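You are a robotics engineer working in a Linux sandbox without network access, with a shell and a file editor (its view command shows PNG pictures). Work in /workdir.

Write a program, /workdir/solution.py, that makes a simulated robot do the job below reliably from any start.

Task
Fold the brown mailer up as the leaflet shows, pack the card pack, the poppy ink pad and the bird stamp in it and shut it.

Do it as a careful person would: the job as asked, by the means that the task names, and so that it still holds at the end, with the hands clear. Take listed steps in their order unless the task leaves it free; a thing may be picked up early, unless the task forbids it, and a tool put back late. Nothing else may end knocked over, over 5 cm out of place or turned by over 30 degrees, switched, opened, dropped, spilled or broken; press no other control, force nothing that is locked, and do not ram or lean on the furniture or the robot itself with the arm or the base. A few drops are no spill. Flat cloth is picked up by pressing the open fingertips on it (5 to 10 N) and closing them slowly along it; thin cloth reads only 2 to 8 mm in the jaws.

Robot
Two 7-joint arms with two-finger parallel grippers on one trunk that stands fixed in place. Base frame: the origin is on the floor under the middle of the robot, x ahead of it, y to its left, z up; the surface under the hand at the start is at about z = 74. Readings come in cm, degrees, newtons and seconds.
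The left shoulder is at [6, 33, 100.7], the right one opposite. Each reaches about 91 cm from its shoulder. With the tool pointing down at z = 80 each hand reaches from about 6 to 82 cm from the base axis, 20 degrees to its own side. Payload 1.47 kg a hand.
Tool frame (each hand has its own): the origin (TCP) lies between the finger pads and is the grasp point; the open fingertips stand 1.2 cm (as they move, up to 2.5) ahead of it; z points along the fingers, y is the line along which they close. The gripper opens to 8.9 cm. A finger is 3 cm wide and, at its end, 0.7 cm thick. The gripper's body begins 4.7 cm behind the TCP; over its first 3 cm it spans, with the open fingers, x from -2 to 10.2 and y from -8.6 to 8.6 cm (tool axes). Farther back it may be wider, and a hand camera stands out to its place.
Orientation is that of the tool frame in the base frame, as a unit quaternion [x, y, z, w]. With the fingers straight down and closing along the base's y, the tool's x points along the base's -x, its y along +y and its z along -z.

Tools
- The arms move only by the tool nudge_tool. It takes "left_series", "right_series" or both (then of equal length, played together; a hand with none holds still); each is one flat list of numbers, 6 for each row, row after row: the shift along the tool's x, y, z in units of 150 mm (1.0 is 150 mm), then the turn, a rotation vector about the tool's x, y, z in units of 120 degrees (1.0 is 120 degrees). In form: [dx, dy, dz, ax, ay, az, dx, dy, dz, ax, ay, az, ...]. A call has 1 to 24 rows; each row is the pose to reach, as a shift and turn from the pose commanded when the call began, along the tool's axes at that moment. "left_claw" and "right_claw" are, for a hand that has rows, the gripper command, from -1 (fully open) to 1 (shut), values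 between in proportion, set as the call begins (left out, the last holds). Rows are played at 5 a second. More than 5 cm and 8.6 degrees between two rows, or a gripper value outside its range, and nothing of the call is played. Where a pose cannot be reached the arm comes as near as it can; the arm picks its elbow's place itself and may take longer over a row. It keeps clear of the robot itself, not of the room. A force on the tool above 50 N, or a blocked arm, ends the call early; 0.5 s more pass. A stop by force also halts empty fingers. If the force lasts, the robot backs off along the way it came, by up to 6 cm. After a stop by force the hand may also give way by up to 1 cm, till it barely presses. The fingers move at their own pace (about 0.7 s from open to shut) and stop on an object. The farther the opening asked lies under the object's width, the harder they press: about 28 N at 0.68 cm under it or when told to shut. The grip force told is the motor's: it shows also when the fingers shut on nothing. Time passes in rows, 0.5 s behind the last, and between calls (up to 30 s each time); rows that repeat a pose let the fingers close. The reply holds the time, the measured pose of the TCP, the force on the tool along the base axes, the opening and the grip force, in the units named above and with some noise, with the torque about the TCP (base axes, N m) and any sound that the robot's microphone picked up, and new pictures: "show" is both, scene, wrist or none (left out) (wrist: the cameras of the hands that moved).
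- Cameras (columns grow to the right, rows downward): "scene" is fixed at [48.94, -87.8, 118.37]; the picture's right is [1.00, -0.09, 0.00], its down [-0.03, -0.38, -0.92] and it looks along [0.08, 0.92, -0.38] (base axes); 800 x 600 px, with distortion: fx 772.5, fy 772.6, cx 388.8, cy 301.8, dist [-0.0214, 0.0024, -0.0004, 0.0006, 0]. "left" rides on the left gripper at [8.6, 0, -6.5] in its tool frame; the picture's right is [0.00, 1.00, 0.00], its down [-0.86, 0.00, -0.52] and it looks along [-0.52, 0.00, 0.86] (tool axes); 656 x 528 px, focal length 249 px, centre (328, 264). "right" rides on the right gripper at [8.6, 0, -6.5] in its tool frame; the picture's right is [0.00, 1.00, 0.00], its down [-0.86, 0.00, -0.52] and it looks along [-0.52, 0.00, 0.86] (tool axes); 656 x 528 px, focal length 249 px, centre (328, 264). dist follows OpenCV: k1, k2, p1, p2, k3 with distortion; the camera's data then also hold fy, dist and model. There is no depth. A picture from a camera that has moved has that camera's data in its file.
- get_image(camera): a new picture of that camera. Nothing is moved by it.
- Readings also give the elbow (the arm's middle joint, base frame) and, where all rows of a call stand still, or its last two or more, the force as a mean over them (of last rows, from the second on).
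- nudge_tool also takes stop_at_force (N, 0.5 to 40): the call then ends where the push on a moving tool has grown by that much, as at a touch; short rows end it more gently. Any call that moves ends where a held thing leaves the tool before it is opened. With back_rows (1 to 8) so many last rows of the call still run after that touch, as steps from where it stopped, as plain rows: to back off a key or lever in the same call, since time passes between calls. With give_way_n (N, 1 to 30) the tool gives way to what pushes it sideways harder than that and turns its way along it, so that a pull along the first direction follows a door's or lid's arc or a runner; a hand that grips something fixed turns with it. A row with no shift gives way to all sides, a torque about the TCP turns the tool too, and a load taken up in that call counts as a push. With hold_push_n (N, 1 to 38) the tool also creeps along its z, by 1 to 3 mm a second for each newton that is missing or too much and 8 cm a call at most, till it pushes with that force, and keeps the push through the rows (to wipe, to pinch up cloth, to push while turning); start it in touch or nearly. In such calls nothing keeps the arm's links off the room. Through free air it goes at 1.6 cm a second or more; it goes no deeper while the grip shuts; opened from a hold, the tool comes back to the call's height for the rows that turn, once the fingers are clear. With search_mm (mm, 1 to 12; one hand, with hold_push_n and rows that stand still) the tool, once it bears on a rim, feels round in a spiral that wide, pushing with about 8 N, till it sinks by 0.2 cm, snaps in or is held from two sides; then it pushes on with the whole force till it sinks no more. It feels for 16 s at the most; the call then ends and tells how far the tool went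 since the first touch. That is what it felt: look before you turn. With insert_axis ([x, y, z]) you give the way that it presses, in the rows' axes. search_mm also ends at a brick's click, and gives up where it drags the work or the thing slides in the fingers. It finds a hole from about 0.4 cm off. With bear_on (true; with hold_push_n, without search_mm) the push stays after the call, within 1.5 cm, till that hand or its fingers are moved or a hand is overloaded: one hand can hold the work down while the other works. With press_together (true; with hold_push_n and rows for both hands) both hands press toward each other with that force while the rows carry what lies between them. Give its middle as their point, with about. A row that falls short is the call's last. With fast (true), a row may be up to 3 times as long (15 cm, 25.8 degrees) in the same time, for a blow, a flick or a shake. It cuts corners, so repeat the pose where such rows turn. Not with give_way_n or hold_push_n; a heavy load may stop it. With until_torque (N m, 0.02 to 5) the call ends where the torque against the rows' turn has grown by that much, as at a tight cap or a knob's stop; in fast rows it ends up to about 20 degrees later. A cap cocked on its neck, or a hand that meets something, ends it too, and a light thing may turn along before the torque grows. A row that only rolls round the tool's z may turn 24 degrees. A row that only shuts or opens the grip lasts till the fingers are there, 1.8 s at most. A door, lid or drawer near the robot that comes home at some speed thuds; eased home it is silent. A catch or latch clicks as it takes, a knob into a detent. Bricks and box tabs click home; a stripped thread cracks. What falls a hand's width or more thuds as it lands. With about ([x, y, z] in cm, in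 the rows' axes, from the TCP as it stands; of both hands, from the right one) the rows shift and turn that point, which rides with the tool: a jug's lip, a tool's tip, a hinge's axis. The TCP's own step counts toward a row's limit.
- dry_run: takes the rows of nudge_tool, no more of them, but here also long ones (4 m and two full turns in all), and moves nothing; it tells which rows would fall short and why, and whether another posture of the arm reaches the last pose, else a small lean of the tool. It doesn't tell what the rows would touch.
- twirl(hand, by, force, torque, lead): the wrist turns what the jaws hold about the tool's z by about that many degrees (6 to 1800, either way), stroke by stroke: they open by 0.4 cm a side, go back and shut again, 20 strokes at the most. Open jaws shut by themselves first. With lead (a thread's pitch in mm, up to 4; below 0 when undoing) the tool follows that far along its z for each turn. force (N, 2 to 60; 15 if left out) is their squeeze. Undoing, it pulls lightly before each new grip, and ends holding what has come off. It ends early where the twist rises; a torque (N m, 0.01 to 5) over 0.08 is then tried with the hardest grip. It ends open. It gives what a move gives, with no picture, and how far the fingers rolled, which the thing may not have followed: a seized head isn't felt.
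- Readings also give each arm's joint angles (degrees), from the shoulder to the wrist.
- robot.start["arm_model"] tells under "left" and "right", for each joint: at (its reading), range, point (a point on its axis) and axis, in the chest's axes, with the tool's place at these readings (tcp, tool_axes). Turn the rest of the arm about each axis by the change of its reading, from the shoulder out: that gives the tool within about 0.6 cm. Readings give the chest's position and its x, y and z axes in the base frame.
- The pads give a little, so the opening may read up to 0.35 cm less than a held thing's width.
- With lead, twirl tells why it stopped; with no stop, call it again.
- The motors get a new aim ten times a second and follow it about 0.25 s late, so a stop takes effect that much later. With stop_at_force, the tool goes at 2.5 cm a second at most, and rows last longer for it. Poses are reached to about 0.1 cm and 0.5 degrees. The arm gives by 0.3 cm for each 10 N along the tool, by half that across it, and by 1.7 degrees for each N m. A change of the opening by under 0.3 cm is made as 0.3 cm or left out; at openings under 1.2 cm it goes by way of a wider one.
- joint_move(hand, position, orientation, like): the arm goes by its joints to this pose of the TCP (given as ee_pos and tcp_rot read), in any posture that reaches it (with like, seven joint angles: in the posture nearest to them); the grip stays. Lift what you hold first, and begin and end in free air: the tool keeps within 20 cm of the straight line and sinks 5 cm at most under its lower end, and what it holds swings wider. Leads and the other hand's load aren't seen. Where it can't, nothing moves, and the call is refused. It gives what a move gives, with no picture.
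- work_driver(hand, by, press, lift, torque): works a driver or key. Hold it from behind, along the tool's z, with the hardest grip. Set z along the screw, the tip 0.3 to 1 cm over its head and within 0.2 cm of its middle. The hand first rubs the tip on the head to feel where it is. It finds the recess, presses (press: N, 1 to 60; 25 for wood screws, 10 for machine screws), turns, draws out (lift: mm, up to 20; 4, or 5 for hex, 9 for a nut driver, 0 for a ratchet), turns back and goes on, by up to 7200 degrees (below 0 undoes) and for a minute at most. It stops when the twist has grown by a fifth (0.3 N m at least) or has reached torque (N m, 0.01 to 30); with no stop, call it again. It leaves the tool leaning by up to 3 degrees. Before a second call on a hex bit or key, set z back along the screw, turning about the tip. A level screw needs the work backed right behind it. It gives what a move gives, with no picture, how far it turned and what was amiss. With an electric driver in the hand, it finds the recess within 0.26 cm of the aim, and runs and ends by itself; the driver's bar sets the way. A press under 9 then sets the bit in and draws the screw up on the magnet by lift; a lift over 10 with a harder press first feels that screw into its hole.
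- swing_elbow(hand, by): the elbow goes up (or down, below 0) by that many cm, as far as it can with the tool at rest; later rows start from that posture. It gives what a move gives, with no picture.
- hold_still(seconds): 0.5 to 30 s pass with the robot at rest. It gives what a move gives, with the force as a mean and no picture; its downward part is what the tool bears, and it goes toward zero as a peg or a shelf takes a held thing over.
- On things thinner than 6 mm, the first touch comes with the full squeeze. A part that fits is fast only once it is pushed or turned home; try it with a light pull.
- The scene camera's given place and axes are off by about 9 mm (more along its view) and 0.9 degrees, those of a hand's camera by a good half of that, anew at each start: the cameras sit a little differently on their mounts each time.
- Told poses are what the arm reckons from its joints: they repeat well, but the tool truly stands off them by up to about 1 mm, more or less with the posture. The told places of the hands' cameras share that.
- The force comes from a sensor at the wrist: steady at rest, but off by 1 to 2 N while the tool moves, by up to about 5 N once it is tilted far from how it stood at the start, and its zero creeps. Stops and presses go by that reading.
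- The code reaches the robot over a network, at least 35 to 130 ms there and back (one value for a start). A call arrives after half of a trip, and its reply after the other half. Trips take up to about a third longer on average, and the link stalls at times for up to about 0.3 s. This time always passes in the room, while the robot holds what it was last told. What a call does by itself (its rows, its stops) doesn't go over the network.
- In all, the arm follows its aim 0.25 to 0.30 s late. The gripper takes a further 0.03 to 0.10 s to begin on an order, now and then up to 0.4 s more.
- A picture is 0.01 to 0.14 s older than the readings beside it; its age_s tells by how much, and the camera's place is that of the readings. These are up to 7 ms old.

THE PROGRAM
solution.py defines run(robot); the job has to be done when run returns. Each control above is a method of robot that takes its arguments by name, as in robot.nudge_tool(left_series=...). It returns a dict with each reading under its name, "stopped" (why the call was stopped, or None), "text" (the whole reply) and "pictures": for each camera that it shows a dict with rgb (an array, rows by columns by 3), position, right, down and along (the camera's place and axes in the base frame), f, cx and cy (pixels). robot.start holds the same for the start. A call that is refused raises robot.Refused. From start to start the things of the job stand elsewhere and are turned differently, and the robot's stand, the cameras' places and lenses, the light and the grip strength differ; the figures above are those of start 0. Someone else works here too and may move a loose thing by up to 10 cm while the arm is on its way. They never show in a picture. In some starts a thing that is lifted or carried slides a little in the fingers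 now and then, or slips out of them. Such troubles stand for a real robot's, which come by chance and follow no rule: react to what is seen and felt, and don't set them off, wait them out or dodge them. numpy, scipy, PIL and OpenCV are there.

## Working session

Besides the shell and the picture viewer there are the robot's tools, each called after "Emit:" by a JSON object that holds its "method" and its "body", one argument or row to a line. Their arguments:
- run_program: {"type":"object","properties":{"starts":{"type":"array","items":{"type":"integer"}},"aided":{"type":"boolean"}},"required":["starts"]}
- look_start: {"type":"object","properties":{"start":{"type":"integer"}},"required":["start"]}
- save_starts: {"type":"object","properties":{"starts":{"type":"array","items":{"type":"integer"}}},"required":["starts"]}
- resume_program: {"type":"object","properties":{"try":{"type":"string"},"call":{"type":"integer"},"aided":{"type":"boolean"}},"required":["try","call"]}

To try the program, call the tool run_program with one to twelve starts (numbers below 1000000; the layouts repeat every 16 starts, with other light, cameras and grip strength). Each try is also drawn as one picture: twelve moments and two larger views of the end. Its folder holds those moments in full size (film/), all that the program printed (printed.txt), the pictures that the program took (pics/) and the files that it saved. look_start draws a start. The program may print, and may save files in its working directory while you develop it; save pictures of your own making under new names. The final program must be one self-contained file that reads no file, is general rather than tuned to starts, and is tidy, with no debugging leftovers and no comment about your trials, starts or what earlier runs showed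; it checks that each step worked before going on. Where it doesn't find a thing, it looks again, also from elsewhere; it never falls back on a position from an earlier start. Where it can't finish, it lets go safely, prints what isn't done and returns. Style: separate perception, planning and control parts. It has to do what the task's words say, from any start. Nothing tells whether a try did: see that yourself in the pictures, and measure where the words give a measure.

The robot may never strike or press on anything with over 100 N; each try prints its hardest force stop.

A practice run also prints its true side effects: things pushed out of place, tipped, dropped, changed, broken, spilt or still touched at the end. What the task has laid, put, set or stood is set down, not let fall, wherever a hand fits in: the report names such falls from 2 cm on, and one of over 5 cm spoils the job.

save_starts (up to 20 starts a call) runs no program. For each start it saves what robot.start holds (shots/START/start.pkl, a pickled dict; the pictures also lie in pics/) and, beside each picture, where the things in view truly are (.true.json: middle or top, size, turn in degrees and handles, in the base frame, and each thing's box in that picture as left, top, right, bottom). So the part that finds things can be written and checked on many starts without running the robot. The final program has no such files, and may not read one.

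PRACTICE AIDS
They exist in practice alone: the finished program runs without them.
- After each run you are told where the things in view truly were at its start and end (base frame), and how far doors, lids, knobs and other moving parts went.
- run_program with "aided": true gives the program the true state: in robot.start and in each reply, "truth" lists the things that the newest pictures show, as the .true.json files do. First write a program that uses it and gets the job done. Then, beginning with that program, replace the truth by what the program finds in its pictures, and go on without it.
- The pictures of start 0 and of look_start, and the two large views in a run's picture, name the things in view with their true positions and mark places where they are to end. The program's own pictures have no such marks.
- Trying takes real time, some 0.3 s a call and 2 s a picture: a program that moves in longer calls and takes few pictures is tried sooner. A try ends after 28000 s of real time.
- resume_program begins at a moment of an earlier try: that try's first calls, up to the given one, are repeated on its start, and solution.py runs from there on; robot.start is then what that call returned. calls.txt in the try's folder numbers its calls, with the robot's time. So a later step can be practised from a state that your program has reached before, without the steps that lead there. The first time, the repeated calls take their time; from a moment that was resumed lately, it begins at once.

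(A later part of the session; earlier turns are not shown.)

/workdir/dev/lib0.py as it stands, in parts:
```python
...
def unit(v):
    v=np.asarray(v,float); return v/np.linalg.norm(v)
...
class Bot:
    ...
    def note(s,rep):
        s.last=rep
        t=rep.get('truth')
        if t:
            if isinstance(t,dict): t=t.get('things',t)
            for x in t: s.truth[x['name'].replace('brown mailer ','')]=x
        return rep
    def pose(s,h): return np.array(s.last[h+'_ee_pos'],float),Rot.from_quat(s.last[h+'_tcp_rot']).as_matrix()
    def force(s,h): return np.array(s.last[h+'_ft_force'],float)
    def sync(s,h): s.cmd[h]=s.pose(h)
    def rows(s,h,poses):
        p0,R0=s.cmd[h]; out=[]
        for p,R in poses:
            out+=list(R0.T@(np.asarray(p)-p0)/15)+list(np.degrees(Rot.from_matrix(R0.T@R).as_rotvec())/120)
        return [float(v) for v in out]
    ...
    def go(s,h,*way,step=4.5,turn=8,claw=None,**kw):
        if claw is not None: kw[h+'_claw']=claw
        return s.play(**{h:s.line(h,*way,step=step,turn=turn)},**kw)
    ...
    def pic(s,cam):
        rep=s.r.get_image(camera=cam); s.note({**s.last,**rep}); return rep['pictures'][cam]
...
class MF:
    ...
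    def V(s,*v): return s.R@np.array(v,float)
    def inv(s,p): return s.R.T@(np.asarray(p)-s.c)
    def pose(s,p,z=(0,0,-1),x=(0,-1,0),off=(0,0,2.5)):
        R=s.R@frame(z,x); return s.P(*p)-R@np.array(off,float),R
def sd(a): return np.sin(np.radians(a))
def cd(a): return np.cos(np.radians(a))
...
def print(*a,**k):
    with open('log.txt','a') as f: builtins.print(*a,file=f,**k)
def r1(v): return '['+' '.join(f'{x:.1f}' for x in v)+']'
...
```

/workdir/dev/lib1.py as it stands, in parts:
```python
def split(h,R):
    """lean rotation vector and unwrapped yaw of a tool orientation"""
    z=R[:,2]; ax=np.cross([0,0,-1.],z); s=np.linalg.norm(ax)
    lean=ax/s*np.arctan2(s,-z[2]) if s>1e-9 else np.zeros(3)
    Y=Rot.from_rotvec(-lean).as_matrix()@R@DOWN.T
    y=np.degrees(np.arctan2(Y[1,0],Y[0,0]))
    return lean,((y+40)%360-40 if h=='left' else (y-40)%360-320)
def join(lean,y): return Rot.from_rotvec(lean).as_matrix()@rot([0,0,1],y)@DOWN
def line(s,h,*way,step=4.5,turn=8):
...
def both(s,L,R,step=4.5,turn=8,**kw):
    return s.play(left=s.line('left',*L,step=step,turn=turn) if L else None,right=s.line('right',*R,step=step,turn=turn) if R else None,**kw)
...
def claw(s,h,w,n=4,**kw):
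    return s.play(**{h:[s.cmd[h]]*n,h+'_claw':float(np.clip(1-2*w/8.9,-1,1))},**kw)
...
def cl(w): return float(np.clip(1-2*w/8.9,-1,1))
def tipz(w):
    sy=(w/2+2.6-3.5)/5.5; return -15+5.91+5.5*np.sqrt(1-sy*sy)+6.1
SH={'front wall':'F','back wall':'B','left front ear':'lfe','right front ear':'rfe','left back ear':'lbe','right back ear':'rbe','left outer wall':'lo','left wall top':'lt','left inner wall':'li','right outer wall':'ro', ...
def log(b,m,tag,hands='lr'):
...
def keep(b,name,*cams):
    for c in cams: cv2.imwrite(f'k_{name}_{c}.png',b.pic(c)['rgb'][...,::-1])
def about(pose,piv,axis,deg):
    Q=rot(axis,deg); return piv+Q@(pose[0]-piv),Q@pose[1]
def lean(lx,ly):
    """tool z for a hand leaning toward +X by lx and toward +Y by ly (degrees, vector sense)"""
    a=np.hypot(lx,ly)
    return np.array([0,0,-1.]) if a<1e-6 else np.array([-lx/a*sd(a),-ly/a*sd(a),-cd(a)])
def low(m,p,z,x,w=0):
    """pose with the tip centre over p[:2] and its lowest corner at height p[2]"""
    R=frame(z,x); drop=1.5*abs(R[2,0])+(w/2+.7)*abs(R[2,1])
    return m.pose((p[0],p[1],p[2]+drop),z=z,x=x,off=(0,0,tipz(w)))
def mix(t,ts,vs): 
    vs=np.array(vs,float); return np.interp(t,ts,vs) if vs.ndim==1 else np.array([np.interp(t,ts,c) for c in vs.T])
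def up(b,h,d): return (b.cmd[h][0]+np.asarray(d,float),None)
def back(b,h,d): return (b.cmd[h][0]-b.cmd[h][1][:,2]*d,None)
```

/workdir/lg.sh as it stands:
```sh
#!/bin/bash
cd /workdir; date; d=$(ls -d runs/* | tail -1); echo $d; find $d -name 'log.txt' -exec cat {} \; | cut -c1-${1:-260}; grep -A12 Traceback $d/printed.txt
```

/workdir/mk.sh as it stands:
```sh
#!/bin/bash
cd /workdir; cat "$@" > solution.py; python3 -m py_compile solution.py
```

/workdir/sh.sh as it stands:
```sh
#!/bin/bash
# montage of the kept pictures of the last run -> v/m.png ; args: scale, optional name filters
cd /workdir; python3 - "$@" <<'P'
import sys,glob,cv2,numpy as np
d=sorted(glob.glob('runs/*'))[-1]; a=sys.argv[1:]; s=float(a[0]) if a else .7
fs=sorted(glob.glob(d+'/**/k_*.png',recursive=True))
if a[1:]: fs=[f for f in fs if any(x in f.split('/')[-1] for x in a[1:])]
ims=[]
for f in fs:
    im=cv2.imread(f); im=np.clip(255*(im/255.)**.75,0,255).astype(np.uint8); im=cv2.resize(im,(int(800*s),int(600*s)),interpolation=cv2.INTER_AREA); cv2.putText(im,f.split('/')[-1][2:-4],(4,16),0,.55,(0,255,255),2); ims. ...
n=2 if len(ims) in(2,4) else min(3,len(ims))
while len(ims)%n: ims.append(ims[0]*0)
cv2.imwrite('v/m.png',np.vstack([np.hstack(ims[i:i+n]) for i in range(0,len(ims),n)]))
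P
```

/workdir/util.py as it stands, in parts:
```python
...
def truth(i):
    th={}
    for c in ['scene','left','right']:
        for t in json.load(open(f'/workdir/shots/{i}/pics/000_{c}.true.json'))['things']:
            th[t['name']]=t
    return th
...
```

```bash
cd /workdir; cat >> dev/lib1.py <<'E'
def reach(h,pose):
    p,R=pose; z=R[:,2]; d=p-24.7*z-np.array([6,33 if h=='left' else -33,100.7]); a=d@z
    return np.hypot(a,np.linalg.norm(d-a*z)-7.6)
def pushed(pose,F):
    """pose to command so that the tool, standing at pose, pushes with force F"""
    p,R=pose; z=R[:,2]; F=np.asarray(F,float); a=F@z
    return p+.045*a*z+.09*(F-a*z),R
_play=Bot.play
def play(s,left=None,right=None,**kw):
    for h,v in (('left',left),('right',right)):
        if v and max(reach(h,q) for q in v)>62.5: print('  REACH',h,round(max(reach(h,q) for q in v),1))
    rep=_play(s,left,right,**kw)
    if rep['stopped'] and 'held thing' in rep['stopped']:
        k=int(rep['stopped'].split('row ')[1].split()[0])
        def rest(h,v): return v and s.line(h,v[min(k,len(v))-1])+v[k:]
        return play(s,rest('left',left),rest('right',right),**kw)
    return rep
Bot.play=play
SIDE={'left':-1,'right':1}; OTHER={'left':'right','right':'left'}
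def wait(b,t): return b.note(b.r.hold_still(seconds=t))
E
cat > dev/s1.py <<'E'

EDGE=40.0
def drag0(b):
    m=MF(b); D=lean(0,0)
    b.both([low(m,(0,4,8),D,(0,-1,0)),low(m,(0,4,1),D,(0,-1,0))],[low(m,(25,-10,20),D,(0,-1,0))],left_claw=1,right_claw=1)
    b.go('left',low(m,(0,4,-.4),D,(0,-1,0)))
    b.go('left',low(m,(0,-1.8,-.4),D,(0,-1,0)),step=.6); log(b,m,'drag','l')
    b.go('left',low(m,(0,-1.8,4),D,(0,-1,0)))
def back_wall(b):
    m=MF(b); ye=EDGE-m.c[0]
    zl=lean(-57,-18); xl=(0,0,1); zr=lean(0,-17); xr=(0,-1,0)
    b.both([low(m,(-17,21.5,8),zl,xl),low(m,(-17,21.5,.4),zl,xl)],[low(m,(3,ye-.9,5),zr,xr),low(m,(3,ye-.9,1),zr,xr)])
    b.go('right',low(m,(3,ye-.9,-.65),zr,xr),step=.4); log(b,m,'seesaw')
    b.go('left',low(m,(-6.5,21.5,.4),zl,xl),step=2); log(b,m,'under')
    zh=lean(10,-48)
    b.go('right',low(m,(3,ye-.9,4),zr,xr),low(m,(2,-3.5,5),zh,xr),low(m,(2,-3.5,1),zh,xr),step=2)
    b.go('right',pushed(low(m,(2,-3.5,.3),zh,xr),(0,0,-18)),step=1); log(b,m,'hold')
    m=MF(b)
    def arc(a):
        X,r,lx,ly,d=mix(a,[0,30,70,90,145],[(-6.5,15.4,-57,-18,1.3),(-6.5,15.4,-57,-12,1.3),(-6.5,15.4,-55,3,.9),(-6.5,15,-55,5,.9),(-4,10,-35,5,1.0)])
        return m.pose((X,6.15+r*cd(a)+d*sd(a),.15+r*sd(a)-d*cd(a)),z=lean(lx,ly),x=(0,0,1))
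    for a0,a1 in ((15,45),(45,90),(90,125),(125,139)):
        b.go('left',*[arc(a) for a in np.linspace(a0,a1,8)]); log(b,m,f'a{a1}')
    keep(b,'a','scene')
    wait(b,10); log(b,m,'held')
    b.go('left',*[arc(a) for a in np.linspace(139,72,10)]); log(b,m,'back')
    b.both([back(b,'left',14)],[up(b,'right',(0,0,2)),(m.P(2,-12,8),None)]); log(b,m,'free')
def front_wall(b):
    m=MF(b); zl=lean(-50,0); xl=(0,-1,0); X=-5
    zr=lean(15,-40); n=unit(np.cross((-1,0,0),zr)); n=n*np.sign(n[1])
    def arc(a,out=0):
        E=np.array([X,-6.15-7.25*cd(a),.15+7.25*sd(a)]); N=np.array([0,-sd(a),-cd(a)])
        C=E+1.8*zr if a<50 else np.array([X,-6.15-5.5*cd(a),.15+5.5*sd(a)])
        C[0]=X
        return pushed(m.pose(C+.15*N-1.5*n-[0,out,0],z=zr,x=-n),m.V(*(-N*3.5*min(1,a/15))))
    s=arc(0,1.2)
    b.both([low(m,(-22,2.5,10),zl,xl),low(m,(-11.8,2.5,1.5),zl,xl)],[(s[0]+[0,0,6],s[1]),s])
    b.go('left',pushed(low(m,(-11.8,2.5,.3),zl,xl),(0,0,-22)),step=1); log(b,m,'hold')
    m=MF(b)
    for a0,a1 in ((0,24),(24,56),(56,100),(100,138)):
        b.go('right',*[arc(a) for a in np.linspace(a0,a1,6)]); log(b,m,f'a{a1}')
    keep(b,'b','scene')
    wait(b,10); log(b,m,'held')
    b.go('right',*[arc(a) for a in np.linspace(138,60,8)]); log(b,m,'back')
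    b.both([back(b,'left',12)],[back(b,'right',5),up(b,'right',(0,-15,8))]); log(b,m,'free')
def pinch_front(b,h):
    m=MF(b); s=SIDE[h]; z=lean(s*22,0); x=(s,0,0)
    b.go(h,m.pose((s*14,-6.5,16),z,x),m.pose((s*5,-6.5,9.5),z,x),m.pose((s*3.5,-6.3,3.2),z,x),claw=cl(5))
    b.claw(h,0); log(b,m,'pinch',h[0])
    b.go(h,pushed(m.pose((s*3.5,-6.15,3.2),z,x),(0,0,-10))); log(b,m,'seat',h[0])
def ears(b,h):
    s=SIDE[h]; z=lean(s*55,0); x=(0,-1,0)
    for e in (-1,1):
        m=MF(b)
        def P(X,Y): return m.pose((s*X,e*Y,2.6),z,x)
        b.go(h,P(21,9.5),P(13.6,9),claw=1)
        arc=[P(9.49+.4+4*cd(a)+.15*sd(a),6.15-4*sd(a)+1.5+.15*cd(a)) for a in (0,15,30,45,60,75)]
        b.go(h,*arc,P(10,3)); log(b,m,'ear90')
        b.go(h,P(8.7,2.4),P(6,2.4),step=1); log(b,m,'ear145')
        wait(b,3)
        if e==1: keep(b,'c'+h[0],'scene')
        b.go(h,P(14,2.4),P(21,2.4)); log(b,m,'out')
E
cat > dev/r.py <<'E'
def run(robot):
    b=Bot(robot); b.pic('scene'); drag0(b); back_wall(b); front_wall(b); pinch_front(b,'left'); ears(b,'right'); keep(b,'d','scene','left','right')
E
./mk.sh dev/lib0.py dev/lib1.py dev/s1.py dev/r.py
```

```text
(no output)
```

Emit:
{"method": "run_program", "body": {
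  "starts": [15],
  "aided": true
}}

```text
start 15: the program ran to its end; ended at 104 s after 46 calls; force stops 1, the hardest at 53 N; side effects: order box front is still touched; picture: runs/020_start15/film.png
truly, at the start (base frame, cm): brown mailer middle [53.7, 23.5, 74.1], turned -89.0 degrees; card pack middle [70.5, -16.4, 75.2], turned -80.0 degrees; brown mailer inside top [54.1, 23.5, 74.3], turned -89.0 degrees; poppy ink pad middle [61.6, -17.6, 75.2], turned -87.0 degrees; bird stamp middle [53.2, -18.7, 75.3], turned -77.0 degrees; brown mailer front wall middle [44.0, 23.3, 74.1], turned to 0.0 degrees (shut 90.0, open 0.0); brown mailer left front ear middle [43.9, 35.6, 74.1], turned to -0.0 degrees (shut 90.0, open 0.0); brown mailer left outer wall middle [53.5, 37.0, 74.1], turned to 0.0 degrees (shut 90.0, open 0.0); brown mailer right front ear middle [44.2, 11.1, 74.1], turned to -0.0 degrees (shut 90.0, open 0.0); brown mailer left wall top middle [53.5, 40.9, 74.1], turned to 0.0 degrees (shut 90.0, open 0.0); brown mailer right outer wall middle [53.9, 10.0, 74.1], turned to 0.0 degrees (shut 90.0, open 0.0); brown mailer back wall middle [63.5, 23.6, 74.1], turned to -0.0 degrees (shut 90.0, open 0.0); order tray middle [62.1, -17.5, 74.6], turned -83.0 degrees; brown mailer left inner wall middle [53.4, 44.9, 74.1], turned to 0.0 degrees (shut 90.0, open 0.0); brown mailer left back ear middle [63.2, 35.9, 74.1], turned to 0.0 degrees (shut 90.0, open 0.0); brown mailer right inner wall middle [54.0, 2.1, 74.1], turned to 0.0 degrees (shut 90.0, open 0.0)
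truly, at the end (base frame, cm): brown mailer middle [48.7, 21.6, 74.2], turned -109.0 degrees; card pack middle [70.5, -16.4, 75.2], turned -80.0 degrees; brown mailer inside top [49.1, 21.4, 74.3], turned -109.0 degrees; poppy ink pad middle [61.6, -17.6, 75.2], turned -87.0 degrees; bird stamp middle [53.2, -18.7, 75.3], turned -77.0 degrees; brown mailer front wall middle [42.9, 23.6, 77.8], turned to 89.8 degrees (shut 90.0, open 0.0); brown mailer right inner wall middle [41.7, 1.3, 74.2], turned to 0.1 degrees (shut 90.0, open 0.0); brown mailer right wall top middle [43.0, 5.1, 74.2], turned to 0.2 degrees (shut 90.0, open 0.0); brown mailer left front ear middle [46.9, 35.2, 77.7], turned to -0.7 degrees (shut 90.0, open 0.0); brown mailer right outer wall middle [44.3, 8.8, 74.2], turned to 0.0 degrees (shut 90.0, open 0.0); brown mailer left outer wall middle [53.1, 34.3, 74.2], turned to 0.3 degrees (shut 90.0, open 0.0); brown mailer right back ear middle [49.6, 10.7, 78.3], turned to 80.8 degrees (shut 90.0, open 0.0); brown mailer right front ear middle [39.7, 11.9, 77.7], turned to 16.8 degrees (shut 90.0, open 0.0); brown mailer back wall middle [55.4, 19.2, 77.7], turned to 75.2 degrees (shut 90.0, open 0.0); brown mailer left wall top middle [54.5, 38.1, 74.2], turned to 0.4 degrees (shut 90.0, open 0.0); brown mailer left back ear middle [59.4, 30.8, 77.5], turned to -1.2 degrees (shut 90.0, open 0.0)
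truly, parts that move: brown mailer front wall turns from 90 (shut) to 0 (open) degrees: 0 at the start, -4.5 to 134.7 on the way, 89.8 at the end; brown mailer left front ear turns from 90 (shut) to 0 (open) degrees: -0 at the start, -0.7 to 1.3 on the way, -0.7 at the end; brown mailer left outer wall turns from 90 (shut) to 0 (open) degrees: 0 at the start, -0.5 to 2 on the way, 0.3 at the end; brown mailer right front ear turns from 90 (shut) to 0 (open) degrees: -0 at the start, -0.6 to 16.8 on the way, 16.8 at the end; brown mailer left wall top turns from 90 (shut) to 0 (open) degrees: 0 at the start, 0 to 0.4 on the way, 0.4 at the end; brown mailer right outer wall turns from 90 (shut) to 0 (open) degrees: 0 at the start, -0.2 to 1.7 on the way, 0 at the end; brown mailer back wall turns from 90 (shut) to 0 (open) degrees: -0 at the start, -1.2 to 141.1 on the way, 75.2 at the end; brown mailer left inner wall turns from 90 (shut) to 0 (open) degrees: 0 at the start, 0 to 0.3 on the way, 0.3 at the end
```

```bash
cd /workdir; ./lg.sh; ./sh.sh .65
```

```text
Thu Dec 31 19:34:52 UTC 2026
runs/020_start15
drag t5.4 |l tip[-0.0 -1.3 0.3] F[-0.3 3.7 11.9] T[-10   1   0] w0.0 |  c[49.6, 23.2, 74.1] y-89.0 t0
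seesaw t12.1 |l tip[-17.1 21.5 1.7] F[0.0 0.1 0.3] T[ 6 -1  5] w0.0 |r tip[2.9 -10.4 0.3] F[2.4 -2.5 8.4] T[-5 -6  2] w0.0 | F=-4 B=-1 c[49.2, 23.2, 76.7] y-89.0 t12
under t13.9 |l tip[-6.5 21.4 1.7] F[-1.4 0.6 0.0] T[ 7 -6  5] w0.0 |r tip[2.9 -10.5 0.3] F[2.6 -4.8 9.3] T[-18  -5  -3] w0.0 | F=-4 B=-1 c[49.1, 21.8, 76.6] y-96.0 t12
hold t17.6 |l tip[-6.6 21.4 1.7] F[-0.4 -0.7 -2.2] T[13 -7  5] w0.0 |r tip[2.1 -3.4 1.5] F[4.4 0.1 18.1] T[20 -3  0] w0.0 | F=4 lo=1 rfe=1 ro=1 B=9 lid=2 lw=20 c[49.4, 21.5, 74.6] y-97.0 t4
a45 t20.0 |l tip[-6.7 17.8 10.3] F[-2.7 1.6 -2.3] T[10 -2  3] w0.0 |r tip[0.7 -3.4 1.6] F[3.1 -0.9 19.4] T[18  4 -5] w0.0 | F=8 lo=2 rfe=1 ro=2 B=32 lid=6 lw=45 c[49.2, 20.9, 75.0] y-107.0 t8
a90 t22.1 |l tip[-6.5 7.0 15.2] F[-0.4 1.5 -0.5] T[ 8 -3  1] w0.0 |r tip[0.8 -3.2 1.4] F[2.0 3.1 14.8] T[25  7  1] w0.0 | F=1 rfe=1 B=95 lid=6 lw=22 c[49.5, 20.6, 74.2] y-109.0 t0
a125 t24.3 |l tip[-4.9 0.1 10.5] F[0.1 0.5 1.4] T[ 2 -4 -1] w0.0 |r tip[0.8 -3.2 1.4] F[2.1 2.7 15.0] T[26  7 -4] w0.0 | F=1 rfe=1 B=129 lid=5 lw=21 c[49.5, 20.6, 74.1] y-109.0 t0
a139 t26.5 |l tip[-4.6 -0.5 8.7] F[-1.7 5.7 17.1] T[13 -4  2] w0.0 |r tip[0.8 -3.2 1.4] F[2.2 2.1 13.8] T[ 80  19 -19] w0.0 | F=1 rfe=1 B=140 lbe=-11 rbe=-11 lid=-7 lw=21 c[49.5, 20.6, 74.1] y-109.0 t0
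held t37.1 |l tip[-4.6 -0.6 8.7] F[-1.6 5.5 16.4] T[12 -2  2] w0.0 |r tip[0.8 -3.2 1.4] F[2.5 1.9 13.6] T[ 83  23 -19] w0.0 | F=1 rfe=1 B=141 lbe=-12 rbe=-12 lid=-8 lw=21 c[49.4, 20.6, 74.1] y-109.0 t0
back t39.7 |l tip[-6.5 11.8 14.5] F[-0.1 0.1 0.3] T[ 8 -2  1] w0.0 |r tip[0.8 -3.4 1.4] F[2.9 0.4 15.7] T[18  5  1] w0.0 | F=1 rfe=1 B=82 lbe=-1 rbe=-1 lid=1 lw=21 c[49.3, 20.7, 74.1] y-108.0 t0
free t41.0 |l tip[-18.1 12.4 22.6] F[-0.0 0.2 0.0] T[ 7 -4  1] w0.0 |r tip[1.4 -10.3 6.3] F[0.1 0.0 -0.3] T[1 4 2] w0.0 | F=1 rfe=1 B=81 lbe=-1? rbe=-1 lid=1 lw=21 c[49.1, 20.6, 74.1] y-108.0 t0
hold t46.0 |l tip[-12.0 2.5 0.9] F[7.0 -9.5 29.9] T[ -9 -28   0] w0.0 |r tip[-5.0 -14.6 -2.2] F[0.5 -0.2 -0.5] T[6 8 6] w0.0 | rfe=1 B=72 lbe=-1 rbe=-1? lw=21 c[47.6, 20.3, 74.2] y-111.0 t0
a24 t47.8 |l tip[-13.0 3.3 0.9] F[6.4 -5.4 29.1] T[ -2 -25   3] w0.0 |r tip[-5.0 -12.8 1.0] F[-0.3 -3.1 -3.1] T[3 2 1] w0.0 | F=24 lfe=1 lo=2 rfe=1 B=72 lbe=-1 rbe=-1? lw=21 c[47.8, 20.3, 74.5] y-111.0 t2
a56 t49.6 |l tip[-13.0 3.3 0.9] F[6.9 -2.3 28.7] T[  5 -24   5] w0.0 |r tip[-5.0 -10.4 3.9] F[-0.3 -4.0 -2.6] T[0 8 8] w0.0 | F=55 lfe=1 lo=1 rfe=1 B=72 lbe=-1 rbe=-1? lw=21 c[47.9, 20.3, 74.4] y-110.0 t1
a100 t51.4 |l tip[-13.0 3.3 0.9] F[6.5 -2.4 28.7] T[  5 -23   2] w0.0 |r tip[-5.0 -6.4 4.9] F[1.1 -3.7 0.0] T[4 5 0] w0.0 | F=98 lfe=1 rfe=1 B=72 lbe=-1 rbe=-1? lw=21 c[47.9, 20.3, 74.2] y-110.0 t0
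a138 t53.1 |l tip[-13.0 3.3 0.9] F[6.4 -2.2 28.7] T[  7 -22   1] w0.0 |r tip[-5.0 -3.2 3.3] F[-0.5 -1.5 3.2] T[12  6  4] w0.0 | F=134 B=72 lbe=-1 rbe=-1? lw=21 c[47.9, 20.3, 74.2] y-110.0 t0
held t63.8 |l tip[-13.1 3.3 0.9] F[6.2 -2.0 28.6] T[  8 -23   0] w0.0 |r tip[-5.0 -3.1 3.3] F[-0.5 -1.5 3.2] T[11  7  5] w0.0 | F=135 B=72 lbe=-1 rbe=-1? lw=21 c[48.0, 20.3, 74.2] y-110.0 t0
back t65.9 |l tip[-13.1 3.3 0.9] F[6.3 -1.9 28.6] T[  7 -25  -1] w0.0 |r tip[-4.9 -10.0 4.1] F[0.3 -0.3 -0.1] T[2 5 4] w0.0 | F=80 B=72 lbe=-1 rbe=-1? lw=21 c[48.0, 20.3, 74.2] y-110.0 t0
  SHORT left hand out of reach, a row 3 (row 3: joint 2, 7 at its end (1 is at the shoulder); short by 2.1 cm and 1.0 degrees)
free t67.9 |l tip[-20.7 2.6 5.8] F[0.0 -0.1 0.0] T[ 9 -2  3] w0.0 |r tip[-0.6 -11.0 8.9] F[-0.2 -0.4 -0.2] T[ 4  0 -2] w0.0 | F=79 B=71 lbe=-1 rbe=-1? lw=21 c[48.2, 21.1, 74.2] y-110.0 t0
pinch t78.7 |l tip[-3.5 -6.3 3.2] F[0.3 0.2 0.1] T[ 3  5 -3] w0.27 | F=90 B=70 lbe=-1 rbe=-1? lw=21 c[48.0, 21.3, 74.2] y-110.0 t0
seat t79.5 |l tip[-3.5 -6.2 3.2] F[3.5 -4.0 15.6] T[-15   1   1] w0.31 | F=91 B=70 lbe=-1 rbe=-1? lw=21 c[48.1, 21.3, 74.2] y-110.0 t0
ear90 t84.2 |l tip[-3.8 -5.6 3.2] F[-2.2 3.5 9.3] T[ -8 -10  56] w0.35 |r tip[1.0 -10.9 -0.9] F[19.2 -19.0 2.9] T[ 18  23 -33] w0.0 | F=90 rfe=2 B=70 lbe=-1 rbe=-1? lw=21? c[48.9, 21.8, 74.1] y-108.0 t0
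  stopped: stopped in row 5 (right hand): the force on the tool passed its limit at 53 N (the readings are from after the
ear145 t86.0 |l tip[-3.9 -5.8 3.2] F[0.2 -0.2 3.4] T[ 1 15  9] w0.27 |r tip[-1.9 -12.0 -1.6] F[1.2 -1.5 0.3] T[-3  8  5] w0.0 | F=90 rfe=1 B=70 lbe=-1 rbe=-1? lw=21 c[48.7, 21.7, 74.2] y-109.0 t0
out t91.7 |l tip[-3.8 -5.7 3.1] F[0.8 -0.1 1.7] T[ 8  8 -2] w0.27 |r tip[21.1 -2.3 2.6] F[-0.2 0.2 -0.8] T[-4 12  5] w0.0 | F=90 rfe=17 B=70 lbe=-1 rbe=-1 lw=21? c[48.7, 21.6, 74.2] y-109.0 t0
ear90 t96.0 |l tip[-3.5 -6.1 3.1] F[-1.2 -0.6 1.6] T[ 4  0 -1] w0.27 |r tip[10.2 3.0 2.5] F[0.7 0.5 -0.5] T[-2  8  3] w0.0 | F=90 rfe=17 B=87 lbe=-1 rbe=86 lw=21? c[48.7, 21.6, 74.1] y-109.0 t0
ear145 t97.5 |l tip[-3.5 -6.1 3.1] F[-1.2 0.4 1.2] T[ 5  3 15] w0.31 |r tip[6.2 2.4 2.6] F[1.1 -0.2 -0.4] T[-4 11  3] w0.0 | F=90 rfe=17 B=78 lbe=-1? rbe=142 lw=21? c[48.8, 21.6, 74.1] y-109.0 t0
out t103.3 |l tip[-3.5 -6.1 3.1] F[-0.3 0.1 1.9] T[  7 -23   0] w0.27 |r tip[21.1 2.4 2.5] F[-0.1 0.1 -0.4] T[-3  8  4] w0.0 | F=90 rfe=17 B=75 lbe=-1 rbe=81 lw=21? c[48.7, 21.6, 74.2] y-109.0 t0
```

View /workdir/v/m.png

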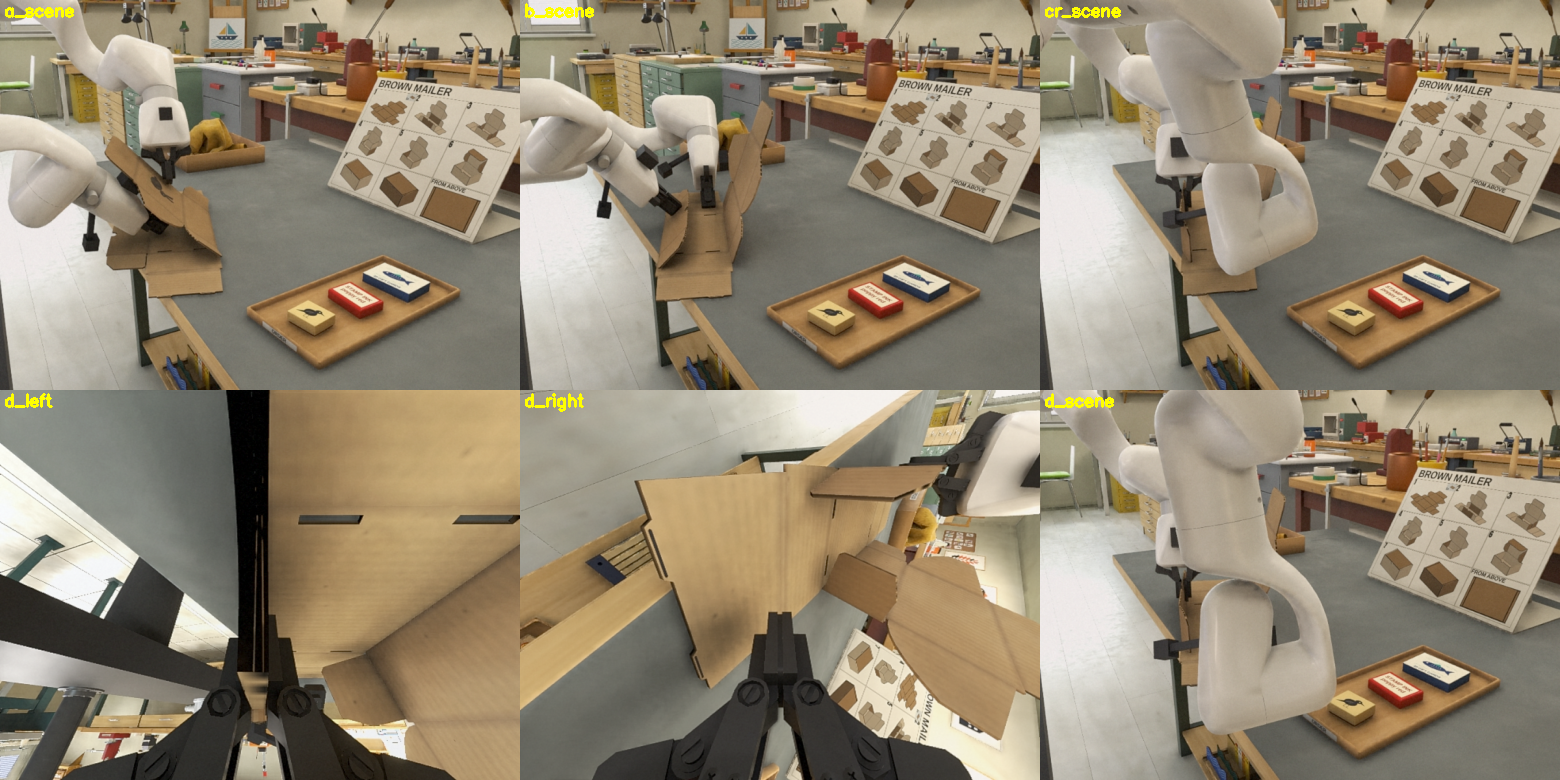

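```bash
cd /workdir
cat >> dev/lib1.py <<'E'
def play(s,left=None,right=None,**kw):
    ser={h:list(v) for h,v in (('left',left),('right',right)) if v}
    for h,v in ser.items():
        if max(reach(h,q) for q in v)>62.5: print('  REACH',h,round(max(reach(h,q) for q in v),1))
    n=max(len(v) for v in ser.values())
    for v in ser.values(): v+= [v[-1]]*(n-len(v))
    for i in range(0,n,24):
        a=dict(kw)
        for h,v in ser.items(): a[h+'_series']=s.rows(h,v[i:i+24])
        rep=s.note(s.r.nudge_tool(**a))
        short=[k for k in rep if k.endswith('the arm can')]
        if rep['stopped'] or short:
            print('  STOP',(rep['stopped'] or '')[:70],[(k[:5],rep[k]) for k in short],[s.last[k[:5].strip()+'_joint angles'] for k in short])
            for h in ser: s.sync(h)
            if rep['stopped'] and 'held thing' in rep['stopped']:
                k=i+int(rep['stopped'].split('row ')[1].split()[0])
                return play(s,**{h:s.line(h,v[k-1])+v[k:] for h,v in ser.items()},**kw)
            return rep
        for h,v in ser.items(): s.cmd[h]=(np.asarray(v[i:i+24][-1][0],float),v[i:i+24][-1][1])
    return rep
Bot.play=play
def log(b,m,tag,hands='lr'):
    o=f"{tag} t{b.last['t']:.0f}"
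    for h in ('left','right'):
        if h[0] not in hands: continue
        p,R=b.pose(h); w=b.last[h+'_width']
        o+=f" |{h[0]}{r1(m.inv(p+R[:,2]*tipz(w)))} F{r1(m.R.T@b.force(h))} j{b.last[h+'_joint angles'][6]:.0f}"+(f' w{w}' if w>.1 else '')
    cur={SH.get(k,k):round(v['now']) for k,v in b.truth.items() if 'now' in v}
    t=b.truth['brown mailer']; cur['c']=(*t['centre'][:2],t['yaw'],t['tilt']); old=getattr(b,'old',{})
    o+=' | '+' '.join(f'{k}={v}' for k,v in cur.items() if v!=old.get(k,0) and (k=='c' or abs(v-old.get(k,0))>1))
    b.old={k:(v if k=='c' or abs(v-old.get(k,0))>1 else old.get(k,0)) for k,v in cur.items()}
    print(o,*[f'{k}:{v}' for k,v in b.last.items() if any(x in k for x in ('sound','heard','micro'))])
E
cat > dev/s1.py <<'E'

EDGE=40.0
def drag0(b):
    m=MF(b); D=lean(0,0)
    b.both([low(m,(0,4,8),D,(0,-1,0)),low(m,(0,4,1),D,(0,-1,0))],[low(m,(30,5,20),D,(-1,0,0))],left_claw=1,right_claw=1)
    b.go('left',low(m,(0,4,-.4),D,(0,-1,0)))
    b.go('left',low(m,(0,-1.8,-.4),D,(0,-1,0)),step=.6); log(b,m,'drag','l')
    b.go('left',low(m,(0,-1.8,4),D,(0,-1,0)))
def lid_finger(m,a,X=8.5,r=14.5):
    v=np.array([0,cd(a),sd(a)]); n=np.array([0,-sd(a),cd(a)]); u=np.array([-1.,0,0])
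    psi=np.interp(a,[20,50,90],[10,0,-20]); z=cd(15)*(cd(psi)*u+sd(psi)*v)-sd(15)*n
    return m.pose(np.array([X,6.15,.15])+r*v-1.6*n,z,n)
def back_wall(b):
    m=MF(b); ye=EDGE-m.c[0]
    zs=lean(0,-20); xs=(0,-1,0)
    R=lid_finger(m,0)[1]
    def under(X): return m.P(X,20.6,4.3)-2.5*R[:,2],R
    b.both([low(m,(-3,ye-.9,5),zs,xs),low(m,(-3,ye-.9,1),zs,xs)],[(under(18)[0]+[0,0,6],R),under(17)])
    b.go('left',low(m,(-3,ye-.9,-.85),zs,xs),step=.4); log(b,m,'seesaw')
    b.go('right',under(8.5),step=2); log(b,m,'under')
    zh=lean(0,-40)
    b.go('left',low(m,(-3,ye-.9,4),zs,xs),low(m,(1,0,7),zh,xs),low(m,(1,0,1),zh,xs),step=2)
    b.go('left',pushed(low(m,(1,0,.3),zh,xs),(0,0,-18)),step=1); log(b,m,'hold')
    m=MF(b)
    for a0,a1 in ((24,50),(50,90),(90,120)):
        b.go('right',*[lid_finger(m,a) for a in np.linspace(a0,a1,8)]); log(b,m,f'a{a1}')
    keep(b,'a','scene')
    b.go('left',back(b,'left',4),(m.P(-14,-16,8),None),(m.P(-26,-8,12),None)); log(b,m,'away')
    b.go('right',*[lid_finger(m,a) for a in np.linspace(120,145,8)]); log(b,m,'a145')
    wait(b,10); log(b,m,'held')
    b.go('right',*[lid_finger(m,a) for a in np.linspace(145,70,12)]); log(b,m,'back')
    b.go('right',back(b,'right',12)); log(b,m,'free')
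def front_wall(b):
    m=MF(b); zl=lean(-50,0); xl=(0,0,1); X=-5
    zr=lean(15,-40); n=unit(np.cross((-1,0,0),zr)); n=n*np.sign(n[1])
    def arc(a,out=0):
        E=np.array([X,-6.15-7.25*cd(a),.15+7.25*sd(a)]); N=np.array([0,-sd(a),-cd(a)])
        C=E+1.8*zr if a<50 else np.array([X,-6.15-5.5*cd(a),.15+5.5*sd(a)])
        C[0]=X
        return pushed(m.pose(C+.15*N-1.5*n-[0,out,0],z=zr,x=-n),m.V(*(-N*3.5*min(1,a/15))))
    b.both([low(m,(-20,1.5,10),zl,xl),low(m,(-13,1.5,1.5),zl,xl)],[m.pose((22,-8,16),lean(40,-10),(0,-1,0)),(arc(0,2.7)[0]+[0,0,7],arc(0)[1]),arc(0,2.7)])
    b.go('left',pushed(low(m,(-13,1.5,.3),zl,xl),(0,0,-18)),step=1); log(b,m,'hold')
    m=MF(b)
    for a0,a1 in ((0,56),(56,142)):
        b.go('right',*[arc(a) for a in np.linspace(a0,a1,12)]); log(b,m,f'a{a1}')
    wait(b,10); log(b,m,'held')
    b.go('right',*[arc(a) for a in np.linspace(138,60,8)]); log(b,m,'back')
    b.both([back(b,'left',8),(m.P(-20,-2,16),None)],[back(b,'right',5),m.pose((22,-12,12),lean(40,-10),(0,-1,0))]); log(b,m,'free')
def pinch_pose(m,h,X=3.5,z=3.2,Y=-6.15): s=SIDE[h]; return m.pose((s*X,Y,z),lean(s*25,0),(s,0,0))
def pinch_front(b,h):
    m=MF(b)
    b.go(h,pinch_pose(m,h,12,16,-7),pinch_pose(m,h,6,9.5,-7),pinch_pose(m,h,3.5,3.2,-6.5),claw=cl(5))
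    b.claw(h,0)
    b.go(h,pushed(pinch_pose(m,h),(0,0,-8))); log(b,m,'seat',h[0])
def unpinch(b,h):
    m=MF(b)
    b.go(h,pinch_pose(m,h)); b.claw(h,5,3); b.go(h,pinch_pose(m,h,7,10,-7),pinch_pose(m,h,20,16,-7)); log(b,m,'unpinch',h[0])
def ears(b,h):
    s=SIDE[h]; z=lean(s*55,0); x=(0,-s,0)
    for e in (-s,s):
        m=MF(b)
        def P(X,Y,Z=2.6): return m.pose((s*X,e*Y,Z),z,x)
        if e==-s: b.go(h,P(20,4,9),claw=1)
        b.go(h,P(18,9.8),P(13.6,9.5))
        arc=[P(9.49+.4+4*cd(a)+.15*sd(a),6.15-4*sd(a)+1.5+.15*cd(a)) for a in (0,15,30,45,60,75)]
        b.go(h,*arc,P(10,3),P(8.7,2.4),P(7.3,2.4),P(6,2.4)); log(b,m,'ear145')
        wait(b,3)
        b.go(h,P(12,2.4),P(18,2.4)); log(b,m,'out')
def side(b,h):
    m=MF(b); s=SIDE[h]; o=OTHER[h]
    def P(X,Z,ln,yaw=0):
        z=lean(s*ln,0); top=unit(np.array([-s*cd(ln),0,sd(ln)])); return m.pose((s*X,0,Z),z,top*cd(yaw)+np.array([0,-1,0])*sd(yaw))
    seat=b.cmd[o]
    b.both(**{'L' if o=='left' else 'R':[about(pinch_pose(m,o),m.P(-s*9.83,0,0),m.V(0,-s,0),10)],'L' if h=='left' else 'R':[P(24,10,55),P(28,7,55),P(28,3,55)]},turn=5); log(b,m,'tilt')
    b.go(h,P(22.5,3,55)); keep(b,'b'+h[0],'scene'); b.go(o,seat,turn=3); log(b,m,'under')
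    def arc(a,r,d,ln,yaw): return P(9.83+r*cd(a)+d*sd(a),.15+r*sd(a)-d*cd(a),ln,yaw)
    b.go(h,arc(25,12.5,1.4,55,0),arc(40,12.5,1.3,55,0),arc(55,12,1.1,50,20),arc(70,11.5,.9,45,45),arc(85,11,.7,40,70),arc(90,11,.7,35,90)); log(b,m,'up')
    def roll(a,r,ln): return P(9.5-r*sd(a)+.9*cd(a),7.45+r*cd(a)+.4*sd(a),ln,90)
    b.go(h,roll(20,4.2,30),roll(40,4.2,25),roll(60,4,18)); log(b,m,'roll60')
    b.go(h,roll(80,3.5,8),roll(92,3,0)); log(b,m,'roll90')
    keep(b,'c'+h[0],'scene',o)
    b.claw(h,5.5,3); log(b,m,'open')
    b.go(h,P(9.2,7.4,0,90),P(9.2,2.5,0,90),step=1); log(b,m,'down')
    b.go(h,P(9.4,2.5,0,90),claw=cl(3)); log(b,m,'w3')
    b.claw(h,0,5); log(b,m,'shut')
    keep(b,'d'+h[0],'scene',o)
    b.claw(h,3,3); log(b,m,'open')
    b.go(h,P(9.4,11,0,90),P(20,16,25,90)); log(b,m,'free')
E
cat > dev/r.py <<'E'
def run(robot):
    b=Bot(robot); b.pic('scene'); drag0(b); back_wall(b); front_wall(b); pinch_front(b,'left'); ears(b,'right'); side(b,'right')
E
./mk.sh dev/lib0.py dev/lib1.py dev/s1.py dev/r.py
```

```text
(no output)
```

Emit:
{"method": "run_program", "body": {
  "starts": [15],
  "aided": true
}}

```text
start 15: the program ran to its end; ended at 91 s after 55 calls; force stops 1, the hardest at 51 N; side effects: none; picture: runs/021_start15/film.png
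truly, at the start (base frame, cm): brown mailer middle [53.7, 23.5, 74.1], turned -89.0 degrees; card pack middle [70.5, -16.4, 75.2], turned -80.0 degrees; brown mailer inside top [54.1, 23.5, 74.3], turned -89.0 degrees; poppy ink pad middle [61.6, -17.6, 75.2], turned -87.0 degrees; bird stamp middle [53.2, -18.7, 75.3], turned -77.0 degrees; brown mailer front wall middle [44.0, 23.3, 74.1], turned to 0.0 degrees (shut 90.0, open 0.0); brown mailer left front ear middle [43.9, 35.6, 74.1], turned to -0.0 degrees (shut 90.0, open 0.0); brown mailer left outer wall middle [53.5, 37.0, 74.1], turned to 0.0 degrees (shut 90.0, open 0.0); brown mailer right front ear middle [44.2, 11.1, 74.1], turned to -0.0 degrees (shut 90.0, open 0.0); brown mailer left wall top middle [53.5, 40.9, 74.1], turned to 0.0 degrees (shut 90.0, open 0.0); brown mailer right outer wall middle [53.9, 10.0, 74.1], turned to 0.0 degrees (shut 90.0, open 0.0); brown mailer back wall middle [63.5, 23.6, 74.1], turned to -0.0 degrees (shut 90.0, open 0.0); order tray middle [62.1, -17.5, 74.6], turned -83.0 degrees; brown mailer left inner wall middle [53.4, 44.9, 74.1], turned to 0.0 degrees (shut 90.0, open 0.0); brown mailer left back ear middle [63.2, 35.9, 74.1], turned to 0.0 degrees (shut 90.0, open 0.0); brown mailer right inner wall middle [54.0, 2.1, 74.1], turned to 0.0 degrees (shut 90.0, open 0.0)
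truly, at the end (base frame, cm): brown mailer middle [40.0, 29.7, 74.2], turned -114.0 degrees; card pack middle [70.5, -16.4, 75.2], turned -80.0 degrees; brown mailer inside top [40.3, 29.5, 74.3], turned -114.0 degrees; poppy ink pad middle [61.6, -17.6, 75.2], turned -87.0 degrees; bird stamp middle [53.2, -18.7, 75.3], turned -77.0 degrees; brown mailer left front ear middle [36.1, 44.8, 74.2], turned to 1.0 degrees (shut 90.0, open 0.0); brown mailer right lid wing middle [51.0, 12.4, 81.7], turned to 6.0 degrees (shut 90.0, open 0.0); brown mailer left outer wall middle [45.4, 42.1, 74.1], turned to -0.0 degrees (shut 90.0, open 0.0); brown mailer left wall top middle [47.0, 45.7, 74.2], turned to 0.3 degrees (shut 90.0, open 0.0); brown mailer left inner wall middle [48.6, 49.3, 74.2], turned to 0.0 degrees (shut 90.0, open 0.0); brown mailer left back ear middle [53.2, 37.3, 76.1], turned to 0.0 degrees (shut 90.0, open 0.0); brown mailer right back ear middle [43.3, 14.8, 76.1], turned to 0.0 degrees (shut 90.0, open 0.0); brown mailer front wall middle [31.0, 33.6, 74.2], turned to 0.7 degrees (shut 90.0, open 0.0); brown mailer right inner wall middle [31.3, 10.1, 74.2], turned to 0.0 degrees (shut 90.0, open 0.0); brown mailer back wall middle [48.4, 26.0, 76.2], turned to 33.5 degrees (shut 90.0, open 0.0); brown mailer right wall top middle [32.9, 13.7, 74.1], turned to 0.0 degrees (shut 90.0, open 0.0)
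truly, parts that move: brown mailer front wall turns from 90 (shut) to 0 (open) degrees: 0 at the start, -5.1 to 1.2 on the way, 0.7 at the end; brown mailer left front ear turns from 90 (shut) to 0 (open) degrees: -0 at the start, -0 to 1.5 on the way, 1 at the end; brown mailer left outer wall turns from 90 (shut) to 0 (open) degrees: 0 at the start, 0 to 0.5 on the way, -0 at the end; brown mailer right front ear turns from 90 (shut) to 0 (open) degrees: -0 at the start, -0 to 0.4 on the way, 0.4 at the end; brown mailer left wall top turns from 90 (shut) to 0 (open) degrees: 0 at the start, 0 to 0.3 on the way, 0.3 at the end; brown mailer right outer wall turns from 90 (shut) to 0 (open) degrees: 0 at the start, -0.2 to 0.1 on the way, 0 at the end; brown mailer back wall turns from 90 (shut) to 0 (open) degrees: -0 at the start, -2.4 to 87.4 on the way, 33.5 at the end; brown mailer left inner wall turns from 90 (shut) to 0 (open) degrees: 0 at the start, 0 to 0 on the way, 0 at the end
```

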